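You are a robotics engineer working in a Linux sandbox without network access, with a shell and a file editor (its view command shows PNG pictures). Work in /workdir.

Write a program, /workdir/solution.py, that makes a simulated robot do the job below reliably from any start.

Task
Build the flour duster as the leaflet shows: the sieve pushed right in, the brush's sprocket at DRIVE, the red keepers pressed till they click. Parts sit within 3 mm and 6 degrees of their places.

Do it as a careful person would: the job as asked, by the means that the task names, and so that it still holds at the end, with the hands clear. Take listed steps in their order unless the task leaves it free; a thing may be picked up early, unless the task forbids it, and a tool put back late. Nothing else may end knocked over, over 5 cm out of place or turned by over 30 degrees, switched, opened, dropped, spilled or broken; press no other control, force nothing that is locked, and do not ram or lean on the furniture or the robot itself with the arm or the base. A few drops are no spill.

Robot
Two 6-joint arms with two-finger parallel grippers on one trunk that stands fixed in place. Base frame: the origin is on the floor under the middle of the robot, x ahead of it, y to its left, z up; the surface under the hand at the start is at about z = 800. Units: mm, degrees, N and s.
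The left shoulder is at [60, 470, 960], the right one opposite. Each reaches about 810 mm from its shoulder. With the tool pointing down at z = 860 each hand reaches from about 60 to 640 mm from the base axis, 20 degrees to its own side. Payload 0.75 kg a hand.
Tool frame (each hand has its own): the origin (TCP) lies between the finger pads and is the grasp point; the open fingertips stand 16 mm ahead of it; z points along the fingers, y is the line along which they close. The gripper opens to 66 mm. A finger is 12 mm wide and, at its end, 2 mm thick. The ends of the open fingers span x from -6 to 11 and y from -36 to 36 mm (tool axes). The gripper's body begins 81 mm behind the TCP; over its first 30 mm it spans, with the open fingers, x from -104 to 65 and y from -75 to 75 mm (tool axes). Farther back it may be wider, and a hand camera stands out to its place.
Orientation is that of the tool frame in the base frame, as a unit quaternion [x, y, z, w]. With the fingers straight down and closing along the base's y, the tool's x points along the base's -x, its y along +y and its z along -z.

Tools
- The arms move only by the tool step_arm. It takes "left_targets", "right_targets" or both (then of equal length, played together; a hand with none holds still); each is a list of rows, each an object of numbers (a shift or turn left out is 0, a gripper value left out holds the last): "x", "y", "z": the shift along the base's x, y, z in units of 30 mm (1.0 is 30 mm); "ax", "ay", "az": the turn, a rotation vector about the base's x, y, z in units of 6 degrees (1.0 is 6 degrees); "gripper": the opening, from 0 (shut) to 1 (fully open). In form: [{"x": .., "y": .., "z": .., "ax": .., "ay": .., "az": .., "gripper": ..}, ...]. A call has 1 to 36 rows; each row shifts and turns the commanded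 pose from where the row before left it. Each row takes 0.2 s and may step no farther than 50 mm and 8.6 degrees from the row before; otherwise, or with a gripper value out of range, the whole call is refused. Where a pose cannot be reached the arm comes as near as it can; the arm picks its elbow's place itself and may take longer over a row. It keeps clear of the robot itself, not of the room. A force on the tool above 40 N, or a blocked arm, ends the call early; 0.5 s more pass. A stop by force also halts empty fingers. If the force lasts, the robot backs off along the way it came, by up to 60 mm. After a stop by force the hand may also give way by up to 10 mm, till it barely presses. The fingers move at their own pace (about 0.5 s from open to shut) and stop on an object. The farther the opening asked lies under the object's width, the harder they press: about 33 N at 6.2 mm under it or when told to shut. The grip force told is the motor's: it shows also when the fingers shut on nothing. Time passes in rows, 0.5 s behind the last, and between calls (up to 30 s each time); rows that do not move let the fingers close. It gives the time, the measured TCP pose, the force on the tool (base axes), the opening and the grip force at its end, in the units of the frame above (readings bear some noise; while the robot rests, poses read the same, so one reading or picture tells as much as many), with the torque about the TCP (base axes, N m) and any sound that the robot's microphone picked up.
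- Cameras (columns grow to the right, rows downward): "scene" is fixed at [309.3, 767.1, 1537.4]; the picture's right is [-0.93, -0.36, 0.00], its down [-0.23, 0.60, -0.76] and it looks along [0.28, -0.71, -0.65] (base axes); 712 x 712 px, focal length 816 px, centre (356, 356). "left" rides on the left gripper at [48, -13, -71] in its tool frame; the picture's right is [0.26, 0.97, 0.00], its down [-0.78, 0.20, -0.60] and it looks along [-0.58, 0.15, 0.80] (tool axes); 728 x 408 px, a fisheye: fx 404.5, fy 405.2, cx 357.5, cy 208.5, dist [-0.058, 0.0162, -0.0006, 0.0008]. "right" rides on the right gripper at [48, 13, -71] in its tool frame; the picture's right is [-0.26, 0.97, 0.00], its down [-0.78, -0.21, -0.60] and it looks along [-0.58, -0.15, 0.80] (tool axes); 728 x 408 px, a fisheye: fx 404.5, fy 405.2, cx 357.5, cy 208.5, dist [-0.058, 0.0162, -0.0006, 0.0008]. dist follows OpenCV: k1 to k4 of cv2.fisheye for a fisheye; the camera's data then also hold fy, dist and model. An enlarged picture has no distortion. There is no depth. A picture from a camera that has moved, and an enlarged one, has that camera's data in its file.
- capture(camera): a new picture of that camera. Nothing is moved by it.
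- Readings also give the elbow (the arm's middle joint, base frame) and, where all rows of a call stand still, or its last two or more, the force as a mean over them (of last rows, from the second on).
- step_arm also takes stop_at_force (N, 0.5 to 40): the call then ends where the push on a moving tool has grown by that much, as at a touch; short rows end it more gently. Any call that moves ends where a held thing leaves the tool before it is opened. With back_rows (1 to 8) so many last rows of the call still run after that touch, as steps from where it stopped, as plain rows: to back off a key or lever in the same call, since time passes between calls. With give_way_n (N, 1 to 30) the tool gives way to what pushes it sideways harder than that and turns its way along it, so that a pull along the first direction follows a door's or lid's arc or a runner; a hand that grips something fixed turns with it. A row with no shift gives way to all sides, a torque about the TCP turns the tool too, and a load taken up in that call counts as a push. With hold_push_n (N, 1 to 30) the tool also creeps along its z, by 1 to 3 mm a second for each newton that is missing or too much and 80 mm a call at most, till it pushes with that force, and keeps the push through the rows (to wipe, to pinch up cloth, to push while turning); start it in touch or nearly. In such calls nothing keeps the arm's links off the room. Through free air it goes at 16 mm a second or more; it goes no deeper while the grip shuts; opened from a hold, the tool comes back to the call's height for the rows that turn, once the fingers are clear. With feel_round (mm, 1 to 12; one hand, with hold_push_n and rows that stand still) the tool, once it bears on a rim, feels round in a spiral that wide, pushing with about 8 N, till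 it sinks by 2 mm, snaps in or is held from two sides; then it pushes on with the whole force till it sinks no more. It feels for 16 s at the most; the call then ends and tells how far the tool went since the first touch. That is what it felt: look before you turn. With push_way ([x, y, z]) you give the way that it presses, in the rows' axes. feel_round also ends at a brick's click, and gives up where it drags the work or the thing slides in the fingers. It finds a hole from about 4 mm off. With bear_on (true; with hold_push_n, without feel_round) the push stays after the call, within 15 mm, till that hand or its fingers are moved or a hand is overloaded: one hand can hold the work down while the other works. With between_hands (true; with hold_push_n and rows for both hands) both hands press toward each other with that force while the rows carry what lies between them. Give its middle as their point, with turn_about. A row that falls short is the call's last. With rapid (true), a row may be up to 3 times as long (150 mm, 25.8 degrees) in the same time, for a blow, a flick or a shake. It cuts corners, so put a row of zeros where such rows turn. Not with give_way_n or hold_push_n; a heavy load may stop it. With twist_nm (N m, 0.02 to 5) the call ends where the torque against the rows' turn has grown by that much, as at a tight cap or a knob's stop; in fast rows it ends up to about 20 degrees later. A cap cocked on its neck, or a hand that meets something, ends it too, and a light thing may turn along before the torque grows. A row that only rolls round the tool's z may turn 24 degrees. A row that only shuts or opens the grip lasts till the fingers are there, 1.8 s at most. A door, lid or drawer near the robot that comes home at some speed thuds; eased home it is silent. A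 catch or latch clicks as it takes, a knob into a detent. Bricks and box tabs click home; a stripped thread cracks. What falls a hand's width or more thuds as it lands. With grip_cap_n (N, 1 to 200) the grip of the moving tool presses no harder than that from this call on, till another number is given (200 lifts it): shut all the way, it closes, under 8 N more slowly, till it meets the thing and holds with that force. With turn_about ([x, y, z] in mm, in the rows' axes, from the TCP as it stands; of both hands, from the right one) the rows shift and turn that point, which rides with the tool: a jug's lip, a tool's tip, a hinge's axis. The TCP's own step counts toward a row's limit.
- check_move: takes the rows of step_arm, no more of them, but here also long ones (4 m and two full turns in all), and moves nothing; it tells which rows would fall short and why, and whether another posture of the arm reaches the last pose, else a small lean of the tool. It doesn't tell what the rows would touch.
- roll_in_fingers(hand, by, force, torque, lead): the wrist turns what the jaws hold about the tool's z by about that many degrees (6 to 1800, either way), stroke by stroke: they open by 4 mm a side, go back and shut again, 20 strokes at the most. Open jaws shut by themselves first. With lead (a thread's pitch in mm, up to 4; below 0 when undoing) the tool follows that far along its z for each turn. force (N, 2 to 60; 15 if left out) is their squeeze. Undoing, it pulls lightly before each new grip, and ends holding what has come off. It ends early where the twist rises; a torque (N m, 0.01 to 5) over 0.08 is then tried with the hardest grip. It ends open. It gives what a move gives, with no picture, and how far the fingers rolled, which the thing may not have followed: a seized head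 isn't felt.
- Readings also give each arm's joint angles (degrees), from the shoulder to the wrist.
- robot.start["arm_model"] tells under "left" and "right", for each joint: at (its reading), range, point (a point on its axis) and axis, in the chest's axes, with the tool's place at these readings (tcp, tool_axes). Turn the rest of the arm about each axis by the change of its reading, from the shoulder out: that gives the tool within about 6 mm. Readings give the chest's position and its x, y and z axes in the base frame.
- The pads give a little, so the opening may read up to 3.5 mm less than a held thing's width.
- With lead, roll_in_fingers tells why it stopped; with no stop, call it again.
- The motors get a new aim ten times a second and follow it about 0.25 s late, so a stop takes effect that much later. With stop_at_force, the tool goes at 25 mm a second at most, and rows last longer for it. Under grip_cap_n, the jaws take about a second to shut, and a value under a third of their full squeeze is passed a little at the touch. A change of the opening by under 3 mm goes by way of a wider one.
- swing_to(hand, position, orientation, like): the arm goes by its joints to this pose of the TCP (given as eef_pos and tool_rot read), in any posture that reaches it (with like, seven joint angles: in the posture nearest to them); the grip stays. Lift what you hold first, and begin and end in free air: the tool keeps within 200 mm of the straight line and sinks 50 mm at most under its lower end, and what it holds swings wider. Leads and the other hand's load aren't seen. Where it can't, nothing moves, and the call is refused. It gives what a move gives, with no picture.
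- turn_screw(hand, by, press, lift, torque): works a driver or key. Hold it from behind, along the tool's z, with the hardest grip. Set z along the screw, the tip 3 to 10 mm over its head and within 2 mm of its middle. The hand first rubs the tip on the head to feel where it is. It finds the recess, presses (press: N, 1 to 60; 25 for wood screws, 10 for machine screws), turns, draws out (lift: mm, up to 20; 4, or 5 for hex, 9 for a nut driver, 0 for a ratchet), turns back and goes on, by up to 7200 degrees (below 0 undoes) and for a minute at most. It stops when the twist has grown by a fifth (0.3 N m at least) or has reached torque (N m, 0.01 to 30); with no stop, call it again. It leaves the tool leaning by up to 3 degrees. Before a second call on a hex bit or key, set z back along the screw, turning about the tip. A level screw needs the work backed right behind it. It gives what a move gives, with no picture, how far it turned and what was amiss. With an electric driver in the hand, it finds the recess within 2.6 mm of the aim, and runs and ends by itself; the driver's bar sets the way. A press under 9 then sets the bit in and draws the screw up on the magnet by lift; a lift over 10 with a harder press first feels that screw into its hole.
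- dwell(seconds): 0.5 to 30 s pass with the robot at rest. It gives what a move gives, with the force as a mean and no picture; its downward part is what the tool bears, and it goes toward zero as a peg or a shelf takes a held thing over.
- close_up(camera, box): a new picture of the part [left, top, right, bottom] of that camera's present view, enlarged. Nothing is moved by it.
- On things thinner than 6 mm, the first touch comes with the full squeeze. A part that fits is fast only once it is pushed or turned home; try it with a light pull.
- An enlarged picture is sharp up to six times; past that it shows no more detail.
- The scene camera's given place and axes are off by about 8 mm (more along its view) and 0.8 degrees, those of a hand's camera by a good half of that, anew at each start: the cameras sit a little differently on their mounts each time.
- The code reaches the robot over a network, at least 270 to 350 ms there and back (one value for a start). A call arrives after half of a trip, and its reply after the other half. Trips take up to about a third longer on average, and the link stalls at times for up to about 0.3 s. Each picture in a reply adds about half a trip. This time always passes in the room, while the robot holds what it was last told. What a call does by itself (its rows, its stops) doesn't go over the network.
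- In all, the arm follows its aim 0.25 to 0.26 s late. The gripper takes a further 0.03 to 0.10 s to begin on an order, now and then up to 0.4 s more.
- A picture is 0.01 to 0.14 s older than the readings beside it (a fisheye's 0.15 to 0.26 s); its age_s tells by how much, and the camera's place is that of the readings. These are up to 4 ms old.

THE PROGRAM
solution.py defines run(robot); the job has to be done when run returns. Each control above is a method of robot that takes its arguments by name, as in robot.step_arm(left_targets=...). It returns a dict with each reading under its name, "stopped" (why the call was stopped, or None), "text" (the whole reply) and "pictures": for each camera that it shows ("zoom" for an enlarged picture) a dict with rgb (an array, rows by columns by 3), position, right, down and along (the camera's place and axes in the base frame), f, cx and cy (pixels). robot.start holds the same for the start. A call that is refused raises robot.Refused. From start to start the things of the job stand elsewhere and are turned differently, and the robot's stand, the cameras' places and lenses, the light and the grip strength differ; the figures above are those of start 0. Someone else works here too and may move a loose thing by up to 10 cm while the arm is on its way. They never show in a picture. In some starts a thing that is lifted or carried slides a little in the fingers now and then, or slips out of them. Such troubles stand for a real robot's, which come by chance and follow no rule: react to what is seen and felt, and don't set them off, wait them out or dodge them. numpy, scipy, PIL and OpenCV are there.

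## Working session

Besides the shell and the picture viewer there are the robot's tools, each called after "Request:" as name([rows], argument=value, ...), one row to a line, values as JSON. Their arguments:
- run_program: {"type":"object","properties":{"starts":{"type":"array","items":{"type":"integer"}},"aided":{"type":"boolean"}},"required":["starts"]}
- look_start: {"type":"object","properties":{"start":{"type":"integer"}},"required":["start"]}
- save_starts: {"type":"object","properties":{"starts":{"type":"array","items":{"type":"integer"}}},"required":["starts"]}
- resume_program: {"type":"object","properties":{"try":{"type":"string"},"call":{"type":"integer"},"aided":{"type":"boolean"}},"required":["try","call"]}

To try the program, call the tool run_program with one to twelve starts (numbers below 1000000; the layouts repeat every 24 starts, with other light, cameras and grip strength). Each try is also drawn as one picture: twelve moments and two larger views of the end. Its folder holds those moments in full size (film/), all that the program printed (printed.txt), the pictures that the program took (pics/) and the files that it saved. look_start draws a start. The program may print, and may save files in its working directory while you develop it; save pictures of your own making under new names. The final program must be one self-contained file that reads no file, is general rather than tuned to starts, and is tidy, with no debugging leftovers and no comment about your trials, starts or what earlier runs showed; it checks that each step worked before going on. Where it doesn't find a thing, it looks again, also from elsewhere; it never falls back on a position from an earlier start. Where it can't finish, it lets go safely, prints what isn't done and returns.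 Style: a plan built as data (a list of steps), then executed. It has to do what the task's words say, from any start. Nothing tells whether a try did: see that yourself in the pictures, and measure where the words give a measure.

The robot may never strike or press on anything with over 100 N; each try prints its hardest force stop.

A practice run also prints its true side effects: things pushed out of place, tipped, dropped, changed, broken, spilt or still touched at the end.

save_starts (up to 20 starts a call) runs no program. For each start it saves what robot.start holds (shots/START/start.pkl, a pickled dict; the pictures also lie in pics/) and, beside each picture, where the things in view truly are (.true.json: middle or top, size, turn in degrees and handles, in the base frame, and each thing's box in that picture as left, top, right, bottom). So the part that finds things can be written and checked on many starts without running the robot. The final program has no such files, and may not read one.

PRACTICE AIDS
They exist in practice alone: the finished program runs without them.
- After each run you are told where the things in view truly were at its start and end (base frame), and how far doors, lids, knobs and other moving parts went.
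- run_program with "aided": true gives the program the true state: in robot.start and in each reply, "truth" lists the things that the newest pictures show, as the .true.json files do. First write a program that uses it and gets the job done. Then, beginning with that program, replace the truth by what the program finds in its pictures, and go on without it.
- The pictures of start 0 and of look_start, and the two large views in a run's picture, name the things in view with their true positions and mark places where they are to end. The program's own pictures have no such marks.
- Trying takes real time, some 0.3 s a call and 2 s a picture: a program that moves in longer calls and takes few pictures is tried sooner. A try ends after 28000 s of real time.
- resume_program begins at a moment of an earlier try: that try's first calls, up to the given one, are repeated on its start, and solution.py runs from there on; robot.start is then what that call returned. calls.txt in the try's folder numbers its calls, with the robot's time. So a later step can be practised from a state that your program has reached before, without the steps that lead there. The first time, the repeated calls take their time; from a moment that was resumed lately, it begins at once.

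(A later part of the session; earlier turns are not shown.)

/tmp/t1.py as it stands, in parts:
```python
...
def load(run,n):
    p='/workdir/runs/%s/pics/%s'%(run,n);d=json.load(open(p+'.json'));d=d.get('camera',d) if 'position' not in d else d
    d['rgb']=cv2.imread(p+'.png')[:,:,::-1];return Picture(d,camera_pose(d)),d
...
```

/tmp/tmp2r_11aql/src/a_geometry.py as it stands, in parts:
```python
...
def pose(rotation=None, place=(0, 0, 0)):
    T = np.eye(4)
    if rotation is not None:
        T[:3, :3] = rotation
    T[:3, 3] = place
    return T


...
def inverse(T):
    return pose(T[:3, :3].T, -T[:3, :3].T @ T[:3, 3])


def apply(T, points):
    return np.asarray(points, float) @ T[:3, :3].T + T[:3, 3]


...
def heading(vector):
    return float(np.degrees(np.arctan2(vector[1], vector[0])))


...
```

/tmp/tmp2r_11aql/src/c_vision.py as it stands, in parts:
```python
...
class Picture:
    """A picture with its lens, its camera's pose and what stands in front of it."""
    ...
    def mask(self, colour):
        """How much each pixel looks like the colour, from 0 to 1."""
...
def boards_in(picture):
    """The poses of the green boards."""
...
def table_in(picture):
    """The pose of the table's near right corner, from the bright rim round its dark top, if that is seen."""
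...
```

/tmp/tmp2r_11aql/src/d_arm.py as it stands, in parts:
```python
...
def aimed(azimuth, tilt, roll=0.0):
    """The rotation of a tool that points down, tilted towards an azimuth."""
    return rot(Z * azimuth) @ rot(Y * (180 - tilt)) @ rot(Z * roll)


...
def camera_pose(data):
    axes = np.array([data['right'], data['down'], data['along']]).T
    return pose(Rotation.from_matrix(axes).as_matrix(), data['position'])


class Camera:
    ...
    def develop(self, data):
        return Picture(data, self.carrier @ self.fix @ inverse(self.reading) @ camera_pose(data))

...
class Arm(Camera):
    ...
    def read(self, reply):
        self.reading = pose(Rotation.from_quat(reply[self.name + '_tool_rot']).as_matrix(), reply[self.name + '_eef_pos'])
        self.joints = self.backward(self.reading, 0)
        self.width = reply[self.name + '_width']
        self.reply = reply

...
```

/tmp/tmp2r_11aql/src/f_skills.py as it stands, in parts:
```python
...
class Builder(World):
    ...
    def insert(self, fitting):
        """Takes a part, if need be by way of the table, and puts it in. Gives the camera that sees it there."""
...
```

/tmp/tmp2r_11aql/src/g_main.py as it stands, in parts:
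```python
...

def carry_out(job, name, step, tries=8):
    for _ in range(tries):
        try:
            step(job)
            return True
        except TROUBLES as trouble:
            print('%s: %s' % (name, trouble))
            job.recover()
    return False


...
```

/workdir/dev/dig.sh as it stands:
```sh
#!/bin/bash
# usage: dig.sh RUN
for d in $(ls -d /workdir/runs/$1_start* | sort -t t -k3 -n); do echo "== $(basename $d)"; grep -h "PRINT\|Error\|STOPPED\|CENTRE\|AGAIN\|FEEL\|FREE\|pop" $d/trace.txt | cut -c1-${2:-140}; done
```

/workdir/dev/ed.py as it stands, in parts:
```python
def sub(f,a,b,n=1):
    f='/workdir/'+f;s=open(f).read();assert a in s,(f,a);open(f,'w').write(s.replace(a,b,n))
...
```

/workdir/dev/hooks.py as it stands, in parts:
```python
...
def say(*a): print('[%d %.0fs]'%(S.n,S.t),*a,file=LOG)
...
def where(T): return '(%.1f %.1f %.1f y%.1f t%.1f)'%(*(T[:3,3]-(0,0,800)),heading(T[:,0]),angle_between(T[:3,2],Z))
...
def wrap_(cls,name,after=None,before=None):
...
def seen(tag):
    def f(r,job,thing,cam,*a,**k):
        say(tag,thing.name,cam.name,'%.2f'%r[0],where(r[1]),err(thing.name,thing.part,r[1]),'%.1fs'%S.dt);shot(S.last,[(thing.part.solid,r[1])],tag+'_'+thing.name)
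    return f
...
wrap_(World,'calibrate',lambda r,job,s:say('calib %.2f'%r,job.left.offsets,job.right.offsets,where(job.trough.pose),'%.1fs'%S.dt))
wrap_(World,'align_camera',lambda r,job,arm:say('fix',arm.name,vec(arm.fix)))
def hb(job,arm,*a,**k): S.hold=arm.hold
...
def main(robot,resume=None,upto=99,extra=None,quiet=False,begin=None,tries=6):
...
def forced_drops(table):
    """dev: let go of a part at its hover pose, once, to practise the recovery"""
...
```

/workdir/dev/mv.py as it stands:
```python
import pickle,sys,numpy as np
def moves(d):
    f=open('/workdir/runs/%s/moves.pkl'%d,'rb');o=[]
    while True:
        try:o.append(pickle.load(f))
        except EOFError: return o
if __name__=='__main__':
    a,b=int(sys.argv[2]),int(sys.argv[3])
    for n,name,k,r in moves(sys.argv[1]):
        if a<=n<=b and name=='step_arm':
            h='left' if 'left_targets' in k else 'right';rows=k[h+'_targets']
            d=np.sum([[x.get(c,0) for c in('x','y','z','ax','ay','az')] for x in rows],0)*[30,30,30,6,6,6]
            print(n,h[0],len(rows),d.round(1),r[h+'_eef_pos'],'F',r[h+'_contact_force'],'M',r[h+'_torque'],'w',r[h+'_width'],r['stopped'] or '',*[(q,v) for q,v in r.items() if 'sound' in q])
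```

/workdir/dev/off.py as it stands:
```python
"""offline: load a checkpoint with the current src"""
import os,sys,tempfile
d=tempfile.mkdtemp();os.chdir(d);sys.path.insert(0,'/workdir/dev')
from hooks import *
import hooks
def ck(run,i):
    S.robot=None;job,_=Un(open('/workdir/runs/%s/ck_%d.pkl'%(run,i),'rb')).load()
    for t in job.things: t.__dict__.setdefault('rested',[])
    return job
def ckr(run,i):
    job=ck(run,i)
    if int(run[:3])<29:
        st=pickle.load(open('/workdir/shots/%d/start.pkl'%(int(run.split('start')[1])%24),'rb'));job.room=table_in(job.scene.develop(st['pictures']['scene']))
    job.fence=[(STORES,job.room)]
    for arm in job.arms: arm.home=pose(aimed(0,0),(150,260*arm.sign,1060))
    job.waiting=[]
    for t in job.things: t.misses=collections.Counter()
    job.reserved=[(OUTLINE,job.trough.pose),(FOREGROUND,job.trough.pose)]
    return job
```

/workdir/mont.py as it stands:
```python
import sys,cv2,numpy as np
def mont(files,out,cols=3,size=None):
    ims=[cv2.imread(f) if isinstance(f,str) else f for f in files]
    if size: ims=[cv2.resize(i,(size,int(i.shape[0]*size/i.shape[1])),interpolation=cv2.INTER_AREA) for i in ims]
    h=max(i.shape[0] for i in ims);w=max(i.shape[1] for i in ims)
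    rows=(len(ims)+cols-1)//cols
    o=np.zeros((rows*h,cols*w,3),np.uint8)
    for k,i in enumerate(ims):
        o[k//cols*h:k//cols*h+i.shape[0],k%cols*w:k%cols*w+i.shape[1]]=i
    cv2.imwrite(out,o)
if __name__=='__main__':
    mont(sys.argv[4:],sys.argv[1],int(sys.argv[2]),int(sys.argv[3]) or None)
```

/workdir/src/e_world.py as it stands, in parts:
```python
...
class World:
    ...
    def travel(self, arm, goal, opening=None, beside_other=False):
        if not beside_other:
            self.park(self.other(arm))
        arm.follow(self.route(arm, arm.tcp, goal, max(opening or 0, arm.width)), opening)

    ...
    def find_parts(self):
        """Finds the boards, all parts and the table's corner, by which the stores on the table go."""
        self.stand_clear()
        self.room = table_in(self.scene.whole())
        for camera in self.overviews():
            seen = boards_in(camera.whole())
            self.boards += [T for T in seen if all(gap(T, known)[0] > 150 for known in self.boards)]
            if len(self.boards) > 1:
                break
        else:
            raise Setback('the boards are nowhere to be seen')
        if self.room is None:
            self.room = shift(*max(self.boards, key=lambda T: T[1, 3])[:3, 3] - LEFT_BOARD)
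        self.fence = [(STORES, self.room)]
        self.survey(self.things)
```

```bash
cd /workdir/dev; cat > t44.py <<'EOF'
"""colour masks at the true boxes, for all cameras and many starts; boards and table from the scene camera"""
from off import *
import json
np.set_printoptions(precision=2)
COL={'sieve drawer':('blue',.06),'shaft bearing':('white',.35),'brush roller':('tan',.25),'duster lid':('blue',.4),'bearing keeper':('red',.45)}
rows=[]
for s in list(range(24))+list(range(500,560)):
    st=pickle.load(open('/workdir/shots/%d/start.pkl'%s,'rb'))
    for cam in ('scene','left','right'):
        d=st['pictures'][cam];P=Picture(d,camera_pose(d));tr=json.load(open('/workdir/shots/%d/pics/000_%s.true.json'%(s,cam)))['things']
        for t in tr:
            if t['name'] in COL and 'box' in t:
                l,u,r,b=t['box'];c,_=COL[t['name']]
                if l<3 or u<3 or r>P.size[0]-3 or b>P.size[1]-3: continue
                m=P.mask(c)[u:b,l:r];big=P.mask(c)
                if m.size>150: rows.append((s,cam,t['name'],float(np.percentile(m,97 if 'sieve' in t['name'] else 88)),t['box']))
        if cam=='scene':
            B=boards_in(P);room=table_in(P)
            if len(B)!=2 or room is None: print(s,'boards',len(B),'room',room is not None)
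            else:
                b=apply(inverse(room),max(B,key=lambda T:T[1,3])[:3,3]);rows.append((s,cam,'room',b,heading(room[:,0])))
pickle.dump(rows,open('/tmp/t44.pkl','wb'))
for n in COL:
    a=[r for r in rows if r[2]==n and r[1]=='scene'];print(n,len(a),sorted((round(r[3],2),r[0]) for r in a)[:12])
by={}
for r in rows:
    if r[2]=='room': by.setdefault(r[0]%24,[]).append(r[3][:2])
print('board in room, spread by layout',{k:np.ptp(v,axis=0).round().tolist() for k,v in by.items() if np.ptp(v,axis=0).max()>14})
EOF
python t44.py
```

```text
20 boards 1 room True
518 boards 2 room False
533 boards 1 room True
534 boards 1 room True
540 boards 2 room False
543 boards 2 room False
sieve drawer 80 [(0.0, 514), (0.45, 16), (0.97, 542), (1.0, 0), (1.0, 1), (1.0, 2), (1.0, 3), (1.0, 4), (1.0, 5), (1.0, 6), (1.0, 7), (1.0, 8)]
shaft bearing 164 [(1.0, 0), (1.0, 0), (1.0, 1), (1.0, 1), (1.0, 2), (1.0, 3), (1.0, 3), (1.0, 4), (1.0, 5), (1.0, 5), (1.0, 6), (1.0, 6)]
brush roller 84 [(1.0, 0), (1.0, 1), (1.0, 2), (1.0, 3), (1.0, 4), (1.0, 5), (1.0, 6), (1.0, 7), (1.0, 8), (1.0, 9), (1.0, 10), (1.0, 11)]
duster lid 84 [(1.0, 0), (1.0, 1), (1.0, 2), (1.0, 3), (1.0, 4), (1.0, 5), (1.0, 6), (1.0, 7), (1.0, 8), (1.0, 9), (1.0, 10), (1.0, 11)]
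bearing keeper 166 [(1.0, 0), (1.0, 0), (1.0, 1), (1.0, 1), (1.0, 2), (1.0, 2), (1.0, 3), (1.0, 3), (1.0, 4), (1.0, 4), (1.0, 5), (1.0, 5)]
board in room, spread by layout {0: [13.0, 28.0], 2: [12.0, 41.0], 3: [9.0, 14.0], 4: [5.0, 26.0], 6: [8.0, 28.0], 7: [6.0, 39.0], 8: [5.0, 17.0], 9: [6.0, 48.0], 10: [3.0, 15.0], 11: [4.0, 28.0], 12: [2.0, 25.0], 13: [3.0, 17.0], 15: [10.0, 24.0], 16: [9.0, 21.0], 18: [11.0, 44.0], 21: [3.0, 25.0], 22: [10.0, 31.0], 23: [8.0, 25.0], 20: [2.0, 23.0]}
```

```bash
cd /workdir/dev; cat > t45.py <<'EOF'
from off import *
by={}
for d in sorted(glob.glob('/workdir/runs/029_*')+glob.glob('/workdir/runs/03[013]_*')):
    if os.path.exists(d+'/ck_4.pkl'):
        job=ck(os.path.basename(d),4);by.setdefault(int(d.split('start')[1])%24,[]).append('(%.0f %.0f %.1f)'%(*apply(job.room,(313,1147,0))[:2],heading(job.room[:,0])))
for k in sorted(by): print(k,*by[k],end='; ')
EOF
python t45.py; cd ..; python mont.py v/a.png 3 420 shots/{514,518,533,534,540,543}/pics/000_scene.png
```

```text
0 (557 566 0.9) (557 566 0.9) (560 565 0.3); 1 (569 606 -0.6); 2 (560 612 0.0); 3 (565 610 0.0) (569 609 -0.3); 4 (563 504 -0.3) (568 506 -0.6); 5 (556 507 -0.3); 6 (559 663 0.6) (511 694 0.0); 7 (553 510 0.3) (558 509 -0.3); 8 (564 609 -0.3) (563 607 0.0); 9 (565 659 -0.6) (560 660 0.0) (564 659 -0.3); 10 (565 615 0.0) (562 615 0.3) (559 615 0.6); 11 (566 602 -0.3); 12 (558 610 0.0); 13 (552 613 0.6); 14 (550 612 0.3); 16 (605 658 0.3); 17 (557 563 0.6); 18 (553 623 0.9); 19 (566 512 -0.3); 20 (561 607 -0.3); 21 (557 613 0.6); 23 (561 612 -0.3); 
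```

View /workdir/v/a.png

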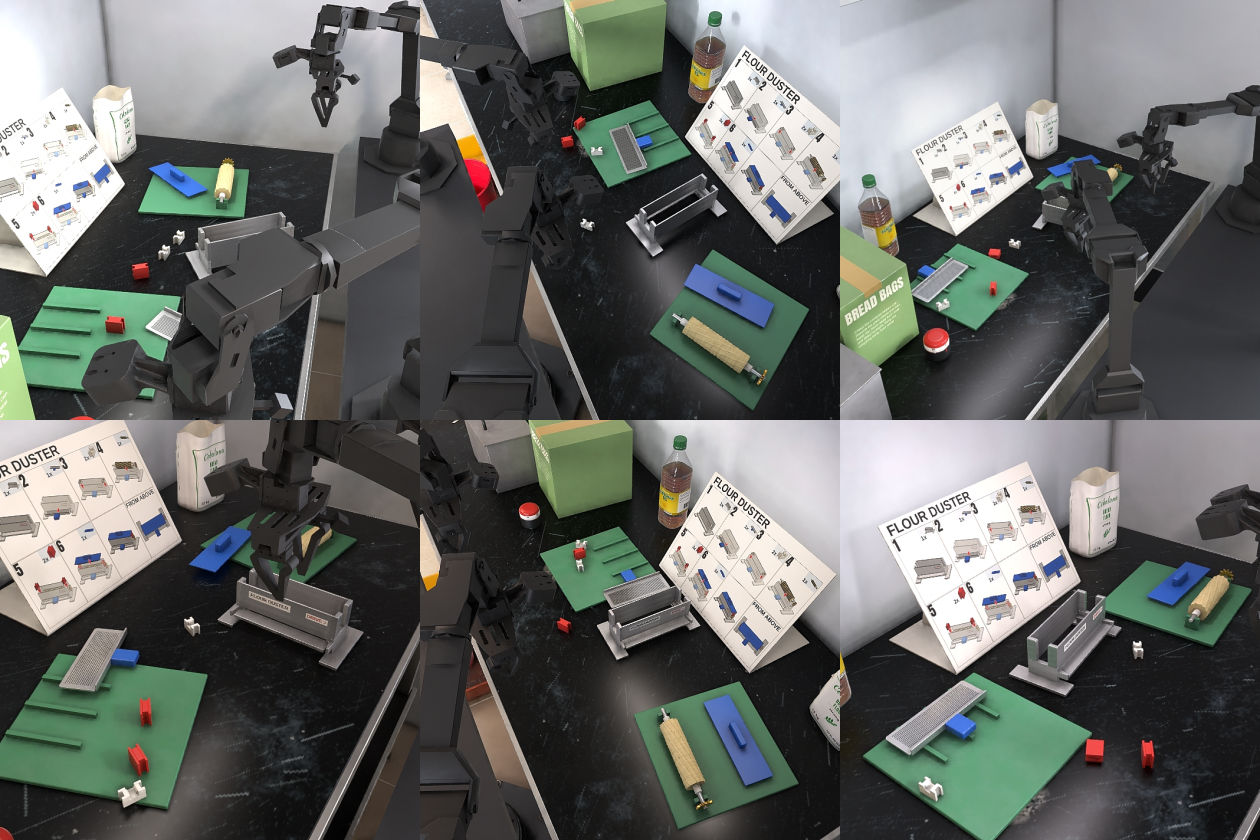

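```bash
cd /workdir/dev; cat > t46.py <<'EOF'
from off import *
import json
from mv import moves
for run,i in (('033_start26',4),('033_start29',4),('030_start10',4)):
    job=ck(run,i);print(run,'room',job.room[:3,3],heading(job.room[:,0]));M=moves(run);seen=set()
    whole=[(n,k['camera']) for n,name,k,r in M if name=='capture'];files=sorted(f for f in glob.glob('/workdir/runs/%s/pics/*.png'%run) if not f.endswith('zoom.png') and '/000_' not in f)
    if len(files)!=len(whole): print(len(files),len(whole));continue
    for (n,cam),f in zip(whole,files):
        if cam=='scene' or n<45: continue
        arm=getattr(job,cam);arm.read([r for m,name,k,r in M if m<n and name=='step_arm'][-1]);key=(cam,*(arm.tcp[:3,3]/30).round())
        if key in seen or arm.tcp[2,3]<1030: continue
        seen.add(key);d=json.load(open(f[:-3]+'json'));d['rgb']=cv2.imread(f)[:,:,::-1];P=arm.develop(d);r=table_in(P)
        if cam=='right' or r is not None: print(' ',f[-13:],arm.tcp[:3,3].round(),None if r is None else (r[:3,3],round(heading(r[:,0]),1)))
EOF
python t46.py
```

```text
033_start26 room [ 247.5 -535.   800. ] 2.842170943040401e-14
  084_right.png [ 331. -203. 1041.] (array([ 242., -494.,  800.]), -4.2)
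  090_right.png [ 401. -378. 1055.] None
  116_right.png [ 272. -298. 1047.] (array([ 247.5, -532.5,  800. ]), 0.0)
  130_right.png [ 480. -128. 1040.] None
033_start29 room [ 236.7 -638.7  800. ] -0.2999999999999723
  171_right.png [ 329. -200. 1045.] None
  177_right.png [ 400. -376. 1052.] None
  200_right.png [ 269. -301. 1049.] (array([ 245. , -636.2,  800. ]), 0.9)
  211_right.png [ 480. -130. 1040.] None
030_start10 room [ 252.5 -532.5  800. ] 2.842170943040401e-14
```

```bash
cd /workdir; cat > /tmp/e1.py <<'EOF'
import sys; sys.path.insert(0,'/workdir/dev')
from ed import *
sub('src/e_world.py','''        self.room = table_in(self.scene.whole())
''','''        self.room = table_in(self.scene.whole())
        for y in (-320, -390):
            if self.room is None:
                self.travel(self.right, pose(aimed(0, -25), (270, y, 1050)))
                self.room = table_in(self.right.whole())
''')
sub('dev/hooks.py',"wrap_(World,'align_camera'","wrap_(World,'find_parts',lambda r,job:say('ROOM',where(job.room)))\nwrap_(World,'align_camera'")
EOF
python /tmp/e1.py
cat > solution.py <<'EOT'
import sys
sys.path.insert(0,'/workdir/dev')
import hooks
def run(robot): hooks.main(robot,quiet=True,tries=5,begin=hooks.forced_drops({37:('lid',(0,0,0)),38:('lid',(5,6,0)),39:('sieve',(0,0,0)),41:('sieve',(0,45,-8))}))
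EOT
python -c "
import sys;sys.path.insert(0,'/workdir/dev');import off"
```

```text
(no output)
```

Request:
run_program(starts=[540,37,38,39,40,41,42,44,45,518,47,55], aided=true)

```text
start 540: the program ran to its end; ended at 711 s after 307 calls; force stops 0; side effects: none; picture: runs/037_start540/film.png
truly, at the start (base frame, mm): flour duster trough middle [653.0, 58.0, 844.0], turned -2.0 degrees; sieve drawer middle [687.0, 201.0, 815.0], turned 177.0 degrees; shaft bearing middle [587.0, 335.0, 817.0], turned 166.0 degrees; shaft bearing middle [629.0, 415.0, 817.0], turned -128.0 degrees; brush roller middle [531.0, -283.0, 833.0], turned -100.0 degrees; duster lid middle [660.0, -301.0, 824.0], turned -100.0 degrees; bearing keeper middle [605.0, 377.0, 821.0], turned -95.0 degrees; bearing keeper middle [460.0, 158.0, 813.0], turned 30.0 degrees
truly, at the end (base frame, mm): flour duster trough middle [384.0, 41.0, 844.0], turned -146.0 degrees; sieve drawer middle [370.0, 61.0, 837.0], turned -146.0 degrees; shaft bearing middle [306.0, -12.0, 851.0], turned -146.0 degrees; shaft bearing middle [462.0, 93.0, 851.0], turned -146.0 degrees; brush roller middle [381.0, 38.0, 856.0], turned -146.0 degrees; duster lid middle [383.0, 40.0, 896.0], turned -146.0 degrees; bearing keeper middle [462.0, 94.0, 874.0], turned -146.0 degrees; bearing keeper middle [306.0, -12.0, 874.0], turned 34.0 degrees
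truly, parts that move: dial turns from 0 (shut) to 355 (open) degrees: 0 at the start, 0 to 0 on the way, 0 at the end

start 37: the program ran to its end; ended at 792 s after 353 calls; force stops 0; side effects: none; picture: runs/037_start37/film.png
truly, at the start (base frame, mm): flour duster trough middle [666.0, 27.0, 844.0], turned -81.0 degrees; sieve drawer middle [708.0, 380.0, 824.0], turned 96.0 degrees; shaft bearing middle [484.0, 145.0, 809.0], turned -90.0 degrees; shaft bearing middle [486.0, 76.0, 809.0], turned 60.0 degrees; brush roller middle [536.0, -263.0, 833.0], turned -89.0 degrees; duster lid middle [663.0, -313.0, 824.0], turned -83.0 degrees; bearing keeper middle [449.0, 418.0, 813.0], turned -151.0 degrees; bearing keeper middle [540.0, 300.0, 821.0], turned -33.0 degrees; green parts board middle [640.0, 320.0, 808.0], turned -90.0 degrees
truly, at the end (base frame, mm): flour duster trough middle [390.0, 48.0, 844.0], turned -146.0 degrees; sieve drawer middle [377.0, 67.0, 837.0], turned -146.0 degrees; shaft bearing middle [312.0, -5.0, 851.0], turned -146.0 degrees; shaft bearing middle [468.0, 101.0, 851.0], turned 34.0 degrees; brush roller middle [386.0, 46.0, 856.0], turned -146.0 degrees; duster lid middle [390.0, 48.0, 896.0], turned 34.0 degrees; bearing keeper middle [468.0, 100.0, 874.0], turned -146.0 degrees; bearing keeper middle [312.0, -5.0, 874.0], turned -146.0 degrees
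truly, parts that move: dial turns from 0 (shut) to 355 (open) degrees: 0 at the start, 0 to 0 on the way, 0 at the end

start 38: the program ran to its end; ended at 719 s after 293 calls; force stops 0; side effects: none; picture: runs/037_start38/film.png
truly, at the start (base frame, mm): flour duster trough middle [624.0, 22.0, 844.0], turned -173.0 degrees; sieve drawer middle [635.0, 287.0, 820.0], turned 81.0 degrees; shaft bearing middle [530.0, 317.0, 817.0], turned -113.0 degrees; shaft bearing middle [408.0, 104.0, 809.0], turned -141.0 degrees; brush roller middle [526.0, -308.0, 833.0], turned -64.0 degrees; duster lid middle [618.0, -220.0, 824.0], turned 122.0 degrees; bearing keeper middle [529.0, 437.0, 821.0], turned -64.0 degrees; bearing keeper middle [470.0, 392.0, 813.0], turned -101.0 degrees; green fittings board middle [591.0, -272.0, 818.0], turned -64.0 degrees
truly, at the end (base frame, mm): flour duster trough middle [383.0, 54.0, 844.0], turned -146.0 degrees; sieve drawer middle [369.0, 74.0, 837.0], turned -146.0 degrees; brush roller middle [380.0, 51.0, 856.0], turned -146.0 degrees; duster lid middle [382.0, 54.0, 896.0], turned -146.0 degrees; bearing keeper middle [461.0, 107.0, 874.0], turned -146.0 degrees; bearing keeper middle [305.0, 2.0, 874.0], turned -145.0 degrees
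truly, parts that move: dial turns from 0 (shut) to 355 (open) degrees: 0 at the start, 0 to 0 on the way, 0 at the end

start 39: the program ran to its end; ended at 762 s after 330 calls; force stops 0; side effects: none; picture: runs/037_start39/film.png
truly, at the start (base frame, mm): flour duster trough middle [668.0, -67.0, 844.0], turned -84.0 degrees; sieve drawer middle [711.0, 220.0, 824.0], turned -90.0 degrees; shaft bearing middle [630.0, 333.0, 817.0], turned -87.0 degrees; shaft bearing middle [556.0, -145.0, 809.0], turned 38.0 degrees; brush roller middle [511.0, -376.0, 833.0], turned -87.0 degrees; duster lid middle [601.0, -419.0, 824.0], turned 90.0 degrees; bearing keeper middle [410.0, 86.0, 813.0], turned 34.0 degrees; bearing keeper middle [482.0, 123.0, 808.0], turned -115.0 degrees; green parts board middle [640.0, 220.0, 808.0], turned -90.0 degrees; green fittings board middle [585.0, -368.0, 818.0], turned -87.0 degrees
truly, at the end (base frame, mm): flour duster trough middle [378.0, 31.0, 844.0], turned -143.0 degrees; sieve drawer middle [364.0, 50.0, 837.0], turned -143.0 degrees; shaft bearing middle [453.0, 88.0, 851.0], turned -143.0 degrees; shaft bearing middle [304.0, -26.0, 851.0], turned -143.0 degrees; brush roller middle [376.0, 29.0, 856.0], turned -143.0 degrees; duster lid middle [378.0, 31.0, 896.0], turned 37.0 degrees; bearing keeper middle [303.0, -26.0, 874.0], turned 37.0 degrees; bearing keeper middle [453.0, 88.0, 874.0], turned -142.0 degrees
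truly, parts that move: dial turns from 0 (shut) to 355 (open) degrees: 0 at the start, 0 to 0 on the way, 0 at the end

start 40: the program ran to its end; ended at 590 s after 252 calls; force stops 0; side effects: none; picture: runs/037_start40/film.png
truly, at the start (base frame, mm): flour duster trough middle [684.0, 75.0, 844.0], turned 156.0 degrees; sieve drawer middle [543.0, 498.0, 814.0], turned -172.0 degrees; shaft bearing middle [499.0, 98.0, 809.0], turned 20.0 degrees; shaft bearing middle [585.0, 213.0, 809.0], turned 25.0 degrees; brush roller middle [571.0, -262.0, 833.0], turned -82.0 degrees; duster lid middle [742.0, -301.0, 824.0], turned -96.0 degrees; bearing keeper middle [634.0, 386.0, 821.0], turned 99.0 degrees; bearing keeper middle [502.0, 181.0, 813.0], turned -115.0 degrees
truly, at the end (base frame, mm): flour duster trough middle [412.0, 34.0, 844.0], turned -145.0 degrees; sieve drawer middle [398.0, 53.0, 837.0], turned -145.0 degrees; shaft bearing middle [490.0, 87.0, 851.0], turned 34.0 degrees; shaft bearing middle [335.0, -19.0, 851.0], turned 35.0 degrees; brush roller middle [409.0, 31.0, 856.0], turned -145.0 degrees; duster lid middle [411.0, 33.0, 896.0], turned 34.0 degrees; bearing keeper middle [490.0, 87.0, 874.0], turned 35.0 degrees; bearing keeper middle [335.0, -19.0, 874.0], turned -145.0 degrees
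truly, parts that move: dial turns from 0 (shut) to 355 (open) degrees: 0 at the start, 0 to 0 on the way, 0 at the end

start 41: the program ran to its end; ended at 704 s after 308 calls; force stops 0; side effects: none; picture: runs/037_start41/film.png
truly, at the start (base frame, mm): flour duster trough middle [571.0, -53.0, 844.0], turned 157.0 degrees; sieve drawer middle [635.0, 381.0, 815.0], turned 81.0 degrees; shaft bearing middle [514.0, 251.0, 817.0], turned 112.0 degrees; shaft bearing middle [589.0, 92.0, 809.0], turned -59.0 degrees; brush roller middle [561.0, -346.0, 833.0], turned -89.0 degrees; duster lid middle [666.0, -438.0, 824.0], turned -91.0 degrees; bearing keeper middle [445.0, 373.0, 813.0], turned -10.0 degrees; bearing keeper middle [527.0, 296.0, 821.0], turned -32.0 degrees
truly, at the end (base frame, mm): flour duster trough middle [400.0, 32.0, 844.0], turned -149.0 degrees; sieve drawer middle [389.0, 53.0, 837.0], turned -149.0 degrees; shaft bearing middle [481.0, 80.0, 851.0], turned 30.0 degrees; shaft bearing middle [319.0, -16.0, 851.0], turned -149.0 degrees; brush roller middle [397.0, 30.0, 856.0], turned -149.0 degrees; duster lid middle [401.0, 33.0, 896.0], turned 31.0 degrees; bearing keeper middle [481.0, 80.0, 874.0], turned 31.0 degrees; bearing keeper middle [320.0, -16.0, 874.0], turned -149.0 degrees
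truly, parts that move: dial turns from 0 (shut) to 355 (open) degrees: 0 at the start, 0 to 0 on the way, 0 at the end

start 42: the program ran to its end; ended at 734 s after 310 calls; force stops 0; side effects: none; picture: runs/037_start42/film.png
truly, at the start (base frame, mm): flour duster trough middle [628.0, 24.0, 844.0], turned -97.0 degrees; sieve drawer middle [669.0, 295.0, 824.0], turned 77.0 degrees; shaft bearing middle [535.0, 415.0, 817.0], turned -103.0 degrees; shaft bearing middle [461.0, 61.0, 809.0], turned -15.0 degrees; brush roller middle [537.0, -267.0, 833.0], turned -96.0 degrees; duster lid middle [459.0, -248.0, 821.0], turned 86.0 degrees; bearing keeper middle [431.0, 300.0, 813.0], turned -84.0 degrees; bearing keeper middle [461.0, 220.0, 813.0], turned 6.0 degrees; green parts board middle [635.0, 330.0, 808.0], turned -93.0 degrees; green fittings board middle [611.0, -272.0, 818.0], turned -96.0 degrees; dial middle [540.0, 600.0, 848.0], turned to 0.0 degrees (shut 0.0, open 355.0)
truly, at the end (base frame, mm): flour duster trough middle [386.0, 34.0, 844.0], turned -148.0 degrees; sieve drawer middle [372.0, 54.0, 837.0], turned -148.0 degrees; shaft bearing middle [466.0, 84.0, 851.0], turned -148.0 degrees; shaft bearing middle [306.0, -16.0, 851.0], turned 32.0 degrees; brush roller middle [383.0, 31.0, 856.0], turned -148.0 degrees; duster lid middle [385.0, 34.0, 896.0], turned 32.0 degrees; bearing keeper middle [465.0, 84.0, 874.0], turned -148.0 degrees; bearing keeper middle [306.0, -16.0, 874.0], turned 33.0 degrees
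truly, parts that move: dial turns from 0 (shut) to 355 (open) degrees: 0 at the start, 0 to 0 on the way, 0 at the end

start 44: the program ran to its end; ended at 660 s after 270 calls; force stops 0; side effects: none; picture: runs/037_start44/film.png
truly, at the start (base frame, mm): flour duster trough middle [575.0, 13.0, 844.0], turned 10.0 degrees; sieve drawer middle [711.0, 320.0, 824.0], turned -90.0 degrees; shaft bearing middle [576.0, 337.0, 817.0], turned 116.0 degrees; shaft bearing middle [501.0, 157.0, 809.0], turned 49.0 degrees; brush roller middle [531.0, -265.0, 833.0], turned -81.0 degrees; duster lid middle [660.0, -328.0, 824.0], turned 69.0 degrees; bearing keeper middle [548.0, 481.0, 813.0], turned 93.0 degrees; bearing keeper middle [553.0, 408.0, 821.0], turned 44.0 degrees; green fittings board middle [604.0, -250.0, 818.0], turned -81.0 degrees; green parts board middle [640.0, 320.0, 808.0], turned -90.0 degrees
truly, at the end (base frame, mm): flour duster trough middle [379.0, 56.0, 844.0], turned -145.0 degrees; sieve drawer middle [365.0, 75.0, 837.0], turned -145.0 degrees; shaft bearing middle [457.0, 109.0, 851.0], turned 35.0 degrees; shaft bearing middle [302.0, 2.0, 851.0], turned 35.0 degrees; brush roller middle [377.0, 53.0, 856.0], turned -145.0 degrees; duster lid middle [378.0, 55.0, 896.0], turned 35.0 degrees; bearing keeper middle [456.0, 109.0, 874.0], turned 35.0 degrees; bearing keeper middle [302.0, 2.0, 874.0], turned 35.0 degrees
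truly, parts that move: dial turns from 0 (shut) to 355 (open) degrees: 0 at the start, 0 to 0 on the way, 0 at the end

start 45: the program ran to its end; ended at 760 s after 341 calls; force stops 0; side effects: none; picture: runs/037_start45/film.png
truly, at the start (base frame, mm): flour duster trough middle [565.0, 38.0, 844.0], turned 81.0 degrees; sieve drawer middle [711.0, 320.0, 824.0], turned -90.0 degrees; shaft bearing middle [610.0, 291.0, 817.0], turned 0.0 degrees; shaft bearing middle [607.0, 469.0, 808.0], turned 94.0 degrees; brush roller middle [563.0, -291.0, 833.0], turned -87.0 degrees; duster lid middle [712.0, -322.0, 824.0], turned 122.0 degrees; bearing keeper middle [389.0, 299.0, 813.0], turned 96.0 degrees; bearing keeper middle [395.0, 226.0, 813.0], turned 161.0 degrees; green fittings board middle [637.0, -283.0, 818.0], turned -87.0 degrees
truly, at the end (base frame, mm): flour duster trough middle [387.0, 44.0, 844.0], turned -149.0 degrees; sieve drawer middle [375.0, 64.0, 837.0], turned -149.0 degrees; shaft bearing middle [306.0, -5.0, 851.0], turned 31.0 degrees; shaft bearing middle [467.0, 92.0, 851.0], turned -149.0 degrees; brush roller middle [383.0, 41.0, 856.0], turned -149.0 degrees; duster lid middle [387.0, 44.0, 896.0], turned -149.0 degrees; bearing keeper middle [467.0, 92.0, 874.0], turned 31.0 degrees; bearing keeper middle [306.0, -5.0, 874.0], turned -149.0 degrees
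truly, parts that move: dial turns from 0 (shut) to 355 (open) degrees: 0 at the start, 0 to 0 on the way, 0 at the end

start 518: the program ran to its end; ended at 682 s after 284 calls; force stops 0; side effects: none; picture: runs/037_start518/film.png
truly, at the start (base frame, mm): flour duster trough middle [624.0, 22.0, 844.0], turned -173.0 degrees; sieve drawer middle [635.0, 287.0, 820.0], turned 81.0 degrees; shaft bearing middle [530.0, 317.0, 817.0], turned -113.0 degrees; shaft bearing middle [408.0, 104.0, 809.0], turned -141.0 degrees; brush roller middle [526.0, -308.0, 833.0], turned -64.0 degrees; duster lid middle [618.0, -220.0, 824.0], turned 122.0 degrees; bearing keeper middle [529.0, 437.0, 821.0], turned -64.0 degrees; bearing keeper middle [470.0, 392.0, 813.0], turned -101.0 degrees; green parts board middle [640.0, 320.0, 808.0], turned -90.0 degrees; green fittings board middle [591.0, -272.0, 818.0], turned -64.0 degrees
truly, at the end (base frame, mm): flour duster trough middle [396.0, 46.0, 844.0], turned -145.0 degrees; sieve drawer middle [384.0, 66.0, 837.0], turned -145.0 degrees; shaft bearing middle [474.0, 99.0, 851.0], turned -146.0 degrees; shaft bearing middle [319.0, -7.0, 851.0], turned -146.0 degrees; brush roller middle [393.0, 43.0, 856.0], turned -146.0 degrees; duster lid middle [398.0, 47.0, 896.0], turned -145.0 degrees; bearing keeper middle [474.0, 99.0, 874.0], turned -145.0 degrees; bearing keeper middle [319.0, -7.0, 874.0], turned -145.0 degrees
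truly, parts that move: dial turns from 0 (shut) to 355 (open) degrees: 0 at the start, 0 to 0 on the way, 0 at the end

start 47: the program ran to its end; ended at 631 s after 272 calls; force stops 0; side effects: none; picture: runs/037_start47/film.png
truly, at the start (base frame, mm): flour duster trough middle [617.0, 35.0, 844.0], turned -143.0 degrees; sieve drawer middle [740.0, 410.0, 820.0], turned -169.0 degrees; shaft bearing middle [500.0, 200.0, 815.0], turned -80.0 degrees; shaft bearing middle [433.0, 241.0, 809.0], turned 68.0 degrees; brush roller middle [518.0, -294.0, 833.0], turned -80.0 degrees; duster lid middle [670.0, -329.0, 824.0], turned 74.0 degrees; bearing keeper middle [415.0, 335.0, 813.0], turned 140.0 degrees; bearing keeper middle [563.0, 250.0, 821.0], turned -75.0 degrees; green parts board middle [640.0, 320.0, 808.0], turned -90.0 degrees
truly, at the end (base frame, mm): flour duster trough middle [377.0, 50.0, 844.0], turned -146.0 degrees; sieve drawer middle [364.0, 71.0, 837.0], turned -146.0 degrees; shaft bearing middle [299.0, -3.0, 851.0], turned 34.0 degrees; brush roller middle [375.0, 48.0, 856.0], turned -146.0 degrees; duster lid middle [376.0, 50.0, 896.0], turned 34.0 degrees; bearing keeper middle [455.0, 103.0, 874.0], turned 34.0 degrees; bearing keeper middle [299.0, -2.0, 874.0], turned -146.0 degrees
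truly, parts that move: dial turns from 0 (shut) to 355 (open) degrees: 0 at the start, 0 to 0 on the way, 0 at the end

start 55: the program ran to its end; ended at 843 s after 382 calls; force stops 0; side effects: none; picture: runs/037_start55/film.png
truly, at the start (base frame, mm): flour duster trough middle [430.0, -90.0, 844.0], turned 4.0 degrees; sieve drawer middle [742.0, 261.0, 824.0], turned 20.0 degrees; shaft bearing middle [550.0, 178.0, 817.0], turned -12.0 degrees; shaft bearing middle [459.0, 25.0, 809.0], turned 128.0 degrees; brush roller middle [566.0, -364.0, 833.0], turned -90.0 degrees; duster lid middle [437.0, -285.0, 816.0], turned 96.0 degrees; bearing keeper middle [396.0, 135.0, 813.0], turned -32.0 degrees; bearing keeper middle [452.0, 202.0, 813.0], turned -8.0 degrees; green parts board middle [640.0, 220.0, 808.0], turned -90.0 degrees
truly, at the end (base frame, mm): flour duster trough middle [375.0, 39.0, 844.0], turned -140.0 degrees; sieve drawer middle [359.0, 57.0, 837.0], turned -140.0 degrees; shaft bearing middle [302.0, -21.0, 851.0], turned 40.0 degrees; shaft bearing middle [447.0, 99.0, 851.0], turned 40.0 degrees; brush roller middle [371.0, 36.0, 856.0], turned -140.0 degrees; duster lid middle [374.0, 38.0, 896.0], turned 40.0 degrees; bearing keeper middle [447.0, 99.0, 874.0], turned 40.0 degrees; bearing keeper middle [303.0, -22.0, 874.0], turned 40.0 degrees
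truly, parts that move: dial turns from 0 (shut) to 355 (open) degrees: 0 at the start, 0 to 0 on the way, 0 at the end
```

```bash
cd /workdir; dev/dig.sh 037 150 | grep -v STOPPED | awk '{k=$0; sub(/^\[[^]]*\]/,"",k); if(k!=p) print; p=k}'; grep -h ROOM runs/037_start{540,518,40,42}/trace.txt; for d in runs/037_*; do grep -o "SOUND.*" $d/trace.txt | tr '\n' ' ' | sed 's/SOUND//g' | cut -c1-100; echo; done
```

```text
== 037_start37
[310 687s] PRINT put the lid on: forced drop
[323 722s] PRINT put the lid on: the lid does not sit in its place
== 037_start38
[73 195s] PRINT push the sieve in: the sieve is not where it was
[249 601s] PRINT put the lid on: forced drop
[264 645s] PRINT put the lid on: the lid does not sit in its place
== 037_start39
[148 337s] PRINT push the sieve in: forced drop
== 037_start40
[76 189s] PRINT push the sieve in: the left arm did not get there: stopped in row 13 (left hand): the held thing left the tool; the commanded pose is 
== 037_start41
[87 215s] PRINT push the sieve in: forced drop
[108 252s] PRINT push the sieve in: the left arm did not get there: stopped in row 8 (left hand): the held thing left the tool; the commanded pose is 
== 037_start42
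[79 202s] PRINT bring the trough within reach: the trough is not where it was
== 037_start44
== 037_start45
[111 248s] PRINT push the sieve in: the left arm did not get there: stopped in row 8 (left hand): the held thing left the tool; the commanded pose is 
[128 280s] PRINT push the sieve in: the left arm did not get there: stopped in row 1 (left hand): the held thing left the tool; the commanded pose is 
== 037_start47
[130 307s] PRINT seat the bearing at DRIVE: the bearing has shifted in the fingers
== 037_start55
[111 267s] PRINT push the sieve in: the left arm did not get there: stopped in row 12 (left hand): the held thing left the tool; the commanded pose is
[215 480s] PRINT lay the brush in: the right arm did not get there: stopped in row 10 (right hand): the held thing left the tool; the commanded pose i
[236 526s] PRINT lay the brush in: the brush cannot be made out in the fingers
[258 567s] PRINT lay the brush in: the right arm did not get there: stopped in row 7 (right hand): the held thing left the tool; the commanded pose is
[277 600s] PRINT lay the brush in: the right arm did not get there: stopped in row 1 (right hand): the held thing left the tool; the commanded pose is
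== 037_start518
== 037_start540
[130 309s] PRINT seat the bearing at DRIVE: the bearing is not where it was
[268 621s] PRINT put the lid on: the right arm did not get there: stopped in row 9 (right hand): the held thing left the tool; the commanded pose is n
[40 93s] ROOM (247.8 -538.7 0.0 y0.3 t0.0)
[41 93s] ROOM (239.4 -537.5 0.0 y-0.6 t0.0)
[37 82s] ROOM (300.0 -485.9 0.0 y0.3 t0.0)
[43 101s] ROOM (255.8 -528.5 0.0 y0.9 t0.0)
 snap  snap 

 snap  snap 

 snap  snap 

 snap  snap 

 snap  snap 

 snap  snap 

 snap  snap 

 snap  snap 

 snap  snap 

 snap  snap 

 snap  snap 

 snap  snap 
```

```bash
cd /workdir; awk -F'[][ ]' '$2>=104 && $2<=133' runs/037_start45/trace.txt | grep -v "ray\|PRINT\|spot trough" | cut -c1-135; python dev/mv.py 037_start45 125 129 | cut -c1-200; echo; awk -F'[][ ]' '$2>=208 && $2<=283' runs/037_start55/trace.txt | grep -v "ray\|PRINT\|spot trough\|push lag\|reach" | cut -c1-135;  python dev/mv.py 037_start55 275 277 | cut -c1-200
```

```text
[104 236s] refine sieve edges 0.51 rating 1.82 (712.1 324.5 17.2 y-89.3 t0.5) moved 0.6 0.4 err [1.  4.5 0.2] y1 tilt 0
[106 240s]   push lag [0.2 1.5 0.1] F [-11.2, 2.4, 1.5] w 48.1
[108 242s]   reach 2 [-0.4 -0.8 -0.4] (1.3, 2)
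[109 244s]   took w 31.8
[110 245s] insert sieve q [-50.  21. 107.  -6.  30.  14.]
[111 248s] STOPPED stopped in row 8 (left hand): the held thing left the tool; the commanded pose is now the measured one
[119 263s] spot sieve scene 2.01 (703.2 327.6 22.2 y-90.6 t0.8) err [0.2 5.5 5.2] y0 tilt 0 0.8s
[121 269s] spot sieve left 1.98 (704.7 326.7 16.8 y-90.7 t0.6) err [ 1.6  4.7 -0.2] y0 tilt 0 0.8s
[121 269s] take sieve left w32 pad [  0. -38.   9.] tilt 23 q [-15.  48.  62.   8.  49. -18.]
[123 272s] refine sieve edges 0.49 rating 1.77 (704.2 326.1 16.9 y-90.5 t0.5) moved 0.7 0.4 err [ 1.2  4.1 -0.1] y0 tilt 0
[125 276s]   push lag [ 0.5  0.6 -0.7] F [-10.5, 3.9, 1.4] w 48.2
[126 278s]   took w 31.6
[127 279s] insert sieve q [-50.  21. 107.  -6.  30.  14.]
[128 280s] STOPPED stopped in row 1 (left hand): the held thing left the tool; the commanded pose is now the measured one
125 l 5 [  8.5  -0.9 -19.4  -0.1   0.    0. ] [663.5, 316.8, 839.0] F [-10.5, 3.9, 1.4] M [0.12, 0.19, 0.02] w 48.2 
126 l 1 [0 0 0 0 0 0] [664.7, 316.8, 839.1] F [-5.1, 1.4, 2.3] M [0.14, 0.2, 0.01] w 31.6 
127 l 3 [ 1.1 -1.5 36.9 -0.2 -1.   0. ] [663.5, 317.8, 855.0] F [1.9, -0.9, -6.5] M [-0.03, -0.27, -0.03] w 32.2 
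128 l 25 [-364.8 -141.6  -10.5    0.4    2.5  -59.1] [664.1, 317.7, 860.0] F [1.0, -0.2, 1.7] M [0.16, 0.24, 0.0] w 0.0 stopped in row 1 (left hand): the held thing left the tool; the commanded pose i
129 l 1 [0. 0. 0. 0. 0. 0.] [664.1, 317.7, 859.9] F [-3.7, 2.2, 2.2] M [0.12, 0.06, -0.03] w 0.0 

[208 468s] refine brush edges 0.52 rating 1.87 (559.6 -363.7 32.4 y-90.1 t1.2) moved 3.7 0.3 err [-6.4 -4.7 -0.6] y-0 tilt 11
[213 476s]   took w 39.8
[214 477s] insert brush q [ 61.  40.  70. -10.  50.  27.]
[215 480s] STOPPED stopped in row 10 (right hand): the held thing left the tool; the commanded pose is now the measured one
[223 494s] spot brush scene 1.80 (557.6 -356.2 40.3 y-89.9 t1.0) err [-7.4  4.8  7.3] y0 tilt 11 1.4s
[225 500s] spot brush right 1.96 (561.8 -362.9 31.9 y-90.1 t0.0) err [-3.2 -1.9 -1.1] y-0 tilt 11 1.0s
[225 500s] take brush right w41 pad [0. 0. 0.] tilt 23 q [  3.  38.  78.  25.  65. -98.]
[227 506s] refine brush edges 0.54 rating 1.90 (559.5 -365.8 32.6 y-90.1 t0.8) moved 3.7 0.4 err [-5.5 -4.8 -0.5] y-0 tilt 11
[232 513s]   took w 39.9
[233 514s] insert brush q [ 61.  40.  70. -10.  50.  27.]
[236 526s] trough by left 0.42 moved [-0.1 -0.9 -0.7  0.   0.2  0.5] (370.1 37.0 -0.7 y-140.2 t0.2) err [-5.  -2.1 -0.7] y-0 tilt 0
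[236 526s] hold brush False 0.11 w39.7 moved [-0.  0. -0. -0.  0. -0.] err [-9.3 -2.6 14.4] y-0 tilt 9
[240 534s] move_aside 0.2s
[240 534s] set_down brush (479.1 -67.6 20.6 y-150.0 t0.0) q [46. 40. 77. -9. 41. 21.]
[243 543s] hold brush True 0.54 w39.7 moved [ 6.3  0.4  9.8 -0.5  0.9 -0.3] err [-11.8  -3.6   1.1] y0 tilt 11
[250 553s] spot brush right 1.92 (480.0 -64.9 23.1 y-149.7 t0.3) err [-8.3 -3.4  3.1] y0 tilt 11 1.2s
[250 553s] take brush right w41 pad [0. 0. 0.] tilt 22 q [46. 40. 76. -9. 43. 21.]
[252 556s] refine brush edges 0.59 rating 1.98 (477.6 -64.6 21.2 y-149.6 t0.5) moved 3.1 0.8 err [-10.7  -3.1   1.2] y0 tilt 11
[256 563s]   took w 39.8
[257 564s] insert brush q [ 61.  40.  70. -11.  50.  27.]
[258 567s] STOPPED stopped in row 7 (right hand): the held thing left the tool; the commanded pose is now the measured one
[266 579s] spot brush scene 1.90 (480.4 -68.0 20.3 y-148.8 t0.1) err [-5.9 -2.6 -0.7] y0 tilt 11 1.5s
[268 585s] spot brush right 1.76 (480.2 -66.2 23.0 y-148.7 t0.8) err [-6.1 -0.8  2.1] y0 tilt 11 1.0s
[268 585s] take brush right w41 pad [0. 0. 0.] tilt 22 q [46. 40. 76. -8. 43. 19.]
[270 589s] refine brush edges 0.59 rating 1.98 (475.8 -67.8 21.8 y-148.8 t0.8) moved 4.8 1.4 err [-10.5  -2.4   0.8] y0 tilt 11
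[275 597s]   took w 39.7
[276 599s] insert brush q [ 61.  40.  70. -11.  50.  27.]
[277 600s] STOPPED stopped in row 1 (right hand): the held thing left the tool; the commanded pose is now the measured one
275 r 1 [0 0 0 0 0 0] [481.6, -69.9, 836.0] F [3.1, 3.4, 0.1] M [0.26, -0.26, -0.09] w 39.7 
276 r 3 [ 1.8  2.4 26.1  0.5 -0.2  0.2] [481.6, -69.1, 855.1] F [0.4, 0.9, -4.1] M [0.03, -0.12, 0.02] w 29.9 
277 r 14 [-110.1  104.4   59.3   -1.5    2.     9.2] [483.6, -68.3, 862.5] F [2.5, 1.4, 0.4] M [-0.1, 0.14, -0.04] w 0.2 stopped in row 1 (right hand): the held thing left the tool; the commanded pose
```

```bash
cd /workdir; sed -i 's/def carry_out(job, name, step, tries=8)/def carry_out(job, name, step, tries=12)/' src/g_main.py; python dev/build.py /tmp/s.py; awk 'length>125 {print FILENAME":"FNR": "$0}' src/*.py | sed 's/^src\///' | cut -c1-175; sed -n 1,24p src/a_geometry.py; python - <<'EOF'
import ast,re
s=open('/tmp/s.py').read();t=ast.parse(s);names=set()
for n in ast.walk(t):
    if isinstance(n,(ast.FunctionDef,ast.ClassDef)): names.add(n.name)
    if isinstance(n,ast.Name) and isinstance(n.ctx,ast.Store): names.add(n.id)
    if isinstance(n,ast.Attribute) and isinstance(n.ctx,ast.Store): names.add(n.attr)
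    if isinstance(n,ast.alias): names.add(n.asname or n.name)
    if isinstance(n,ast.arg): names.add(n.arg)
print('once only:',[n for n in names if len(re.findall(r'\b%s\b'%re.escape(n),s))<2])
EOF
```

```text
2052 lines; longest 143
c_vision.py:142:         J = np.stack([((picture.project(apply(nudge(about, moved + step) @ held, solid.points[index])) - pixels) * normals).sum(1)
c_vision.py:334:     (near, x), yaw = max((rim(yaw, X, np.arange(130, 400, 2.5), np.arange(-450, 450, 6)), yaw) for yaw in np.arange(-12, 12, 0.3))
d_arm.py:149:         return np.degrees(np.stack([swing, pitch - bend - crook, bend + crook, np.arctan2(zy, zx), np.arccos(np.clip(zz, -1, 1)),
e_world.py:19:         return any(gap(self.pose @ twin, T)[0] < distance and gap(self.pose @ twin, T)[1] < angle for twin in self.part.twins)
e_world.py:128:         return not other.load or all(clearance(arm.bulk(T, WIDE), busy) >= least for ends in ((arm.tcp, goal), (goal, arm.home))
e_world.py:152:             rotations = [aimed(heading(place - arm.shoulder) + azimuth, tilt, roll) for azimuth, tilt, roll in itertools.product(
f_skills.py:52:                 and clearance([(SLIM_PALM, T @ grip.pose @ shift(z=z)) for z in (0, -BEFORE)], self.fence) >= max(2 * margin, 1)
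f_skills.py:67:                 ranked += [(total[row], Move(arm, grips[index], row)) for row in np.argsort(total)[:200] if total[row] < np.inf]
f_skills.py:161:         T, edges = free_fit(part.solid, picture, thing.pose, (2.5, 3, 4, 4) if part.solid.radius < 50 else (3, 3, 1.5, 1.5), 3)
f_skills.py:162:         if rating(part, picture, T, edges) < 1.1 and edges < 0.45 or gap(part.tidy(T) @ grip.pose, thing.pose @ grip.pose)[0] > 9:
f_skills.py:294:                      for solid, T in self.obstacles(self.trough) if all(T is not thing.pose or thing.seat is None for thing in self.things)]
f_skills.py:302:             legs = [np.linspace(a, b, int(np.hypot(norm((b - a)[:2]), 2.2 * (b - a)[2]) / 12) + 2)[1:] for a, b in ((start, via), (via, goal))]
f_skills.py:616:         return next((thing for thing in self.things if thing.seat is not None and gap(thing.seat, fitting.seat)[0] < 1), None)
import collections
import contextlib
import itertools
import re

import cv2
import numpy as np
from scipy.optimize import least_squares
from scipy.spatial import ConvexHull
from scipy.spatial.transform import Rotation

# ---------------------------------------------------------------- geometry

X, Y, Z = np.eye(3)
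TABLE = 800.0


def rot(vector):
    return cv2.Rodrigues(np.radians(np.asarray(vector, float)))[0]


def rotvec(matrix):
    return Rotation.from_matrix(matrix[:3, :3]).as_rotvec(degrees=True)

once only: ['run']
```

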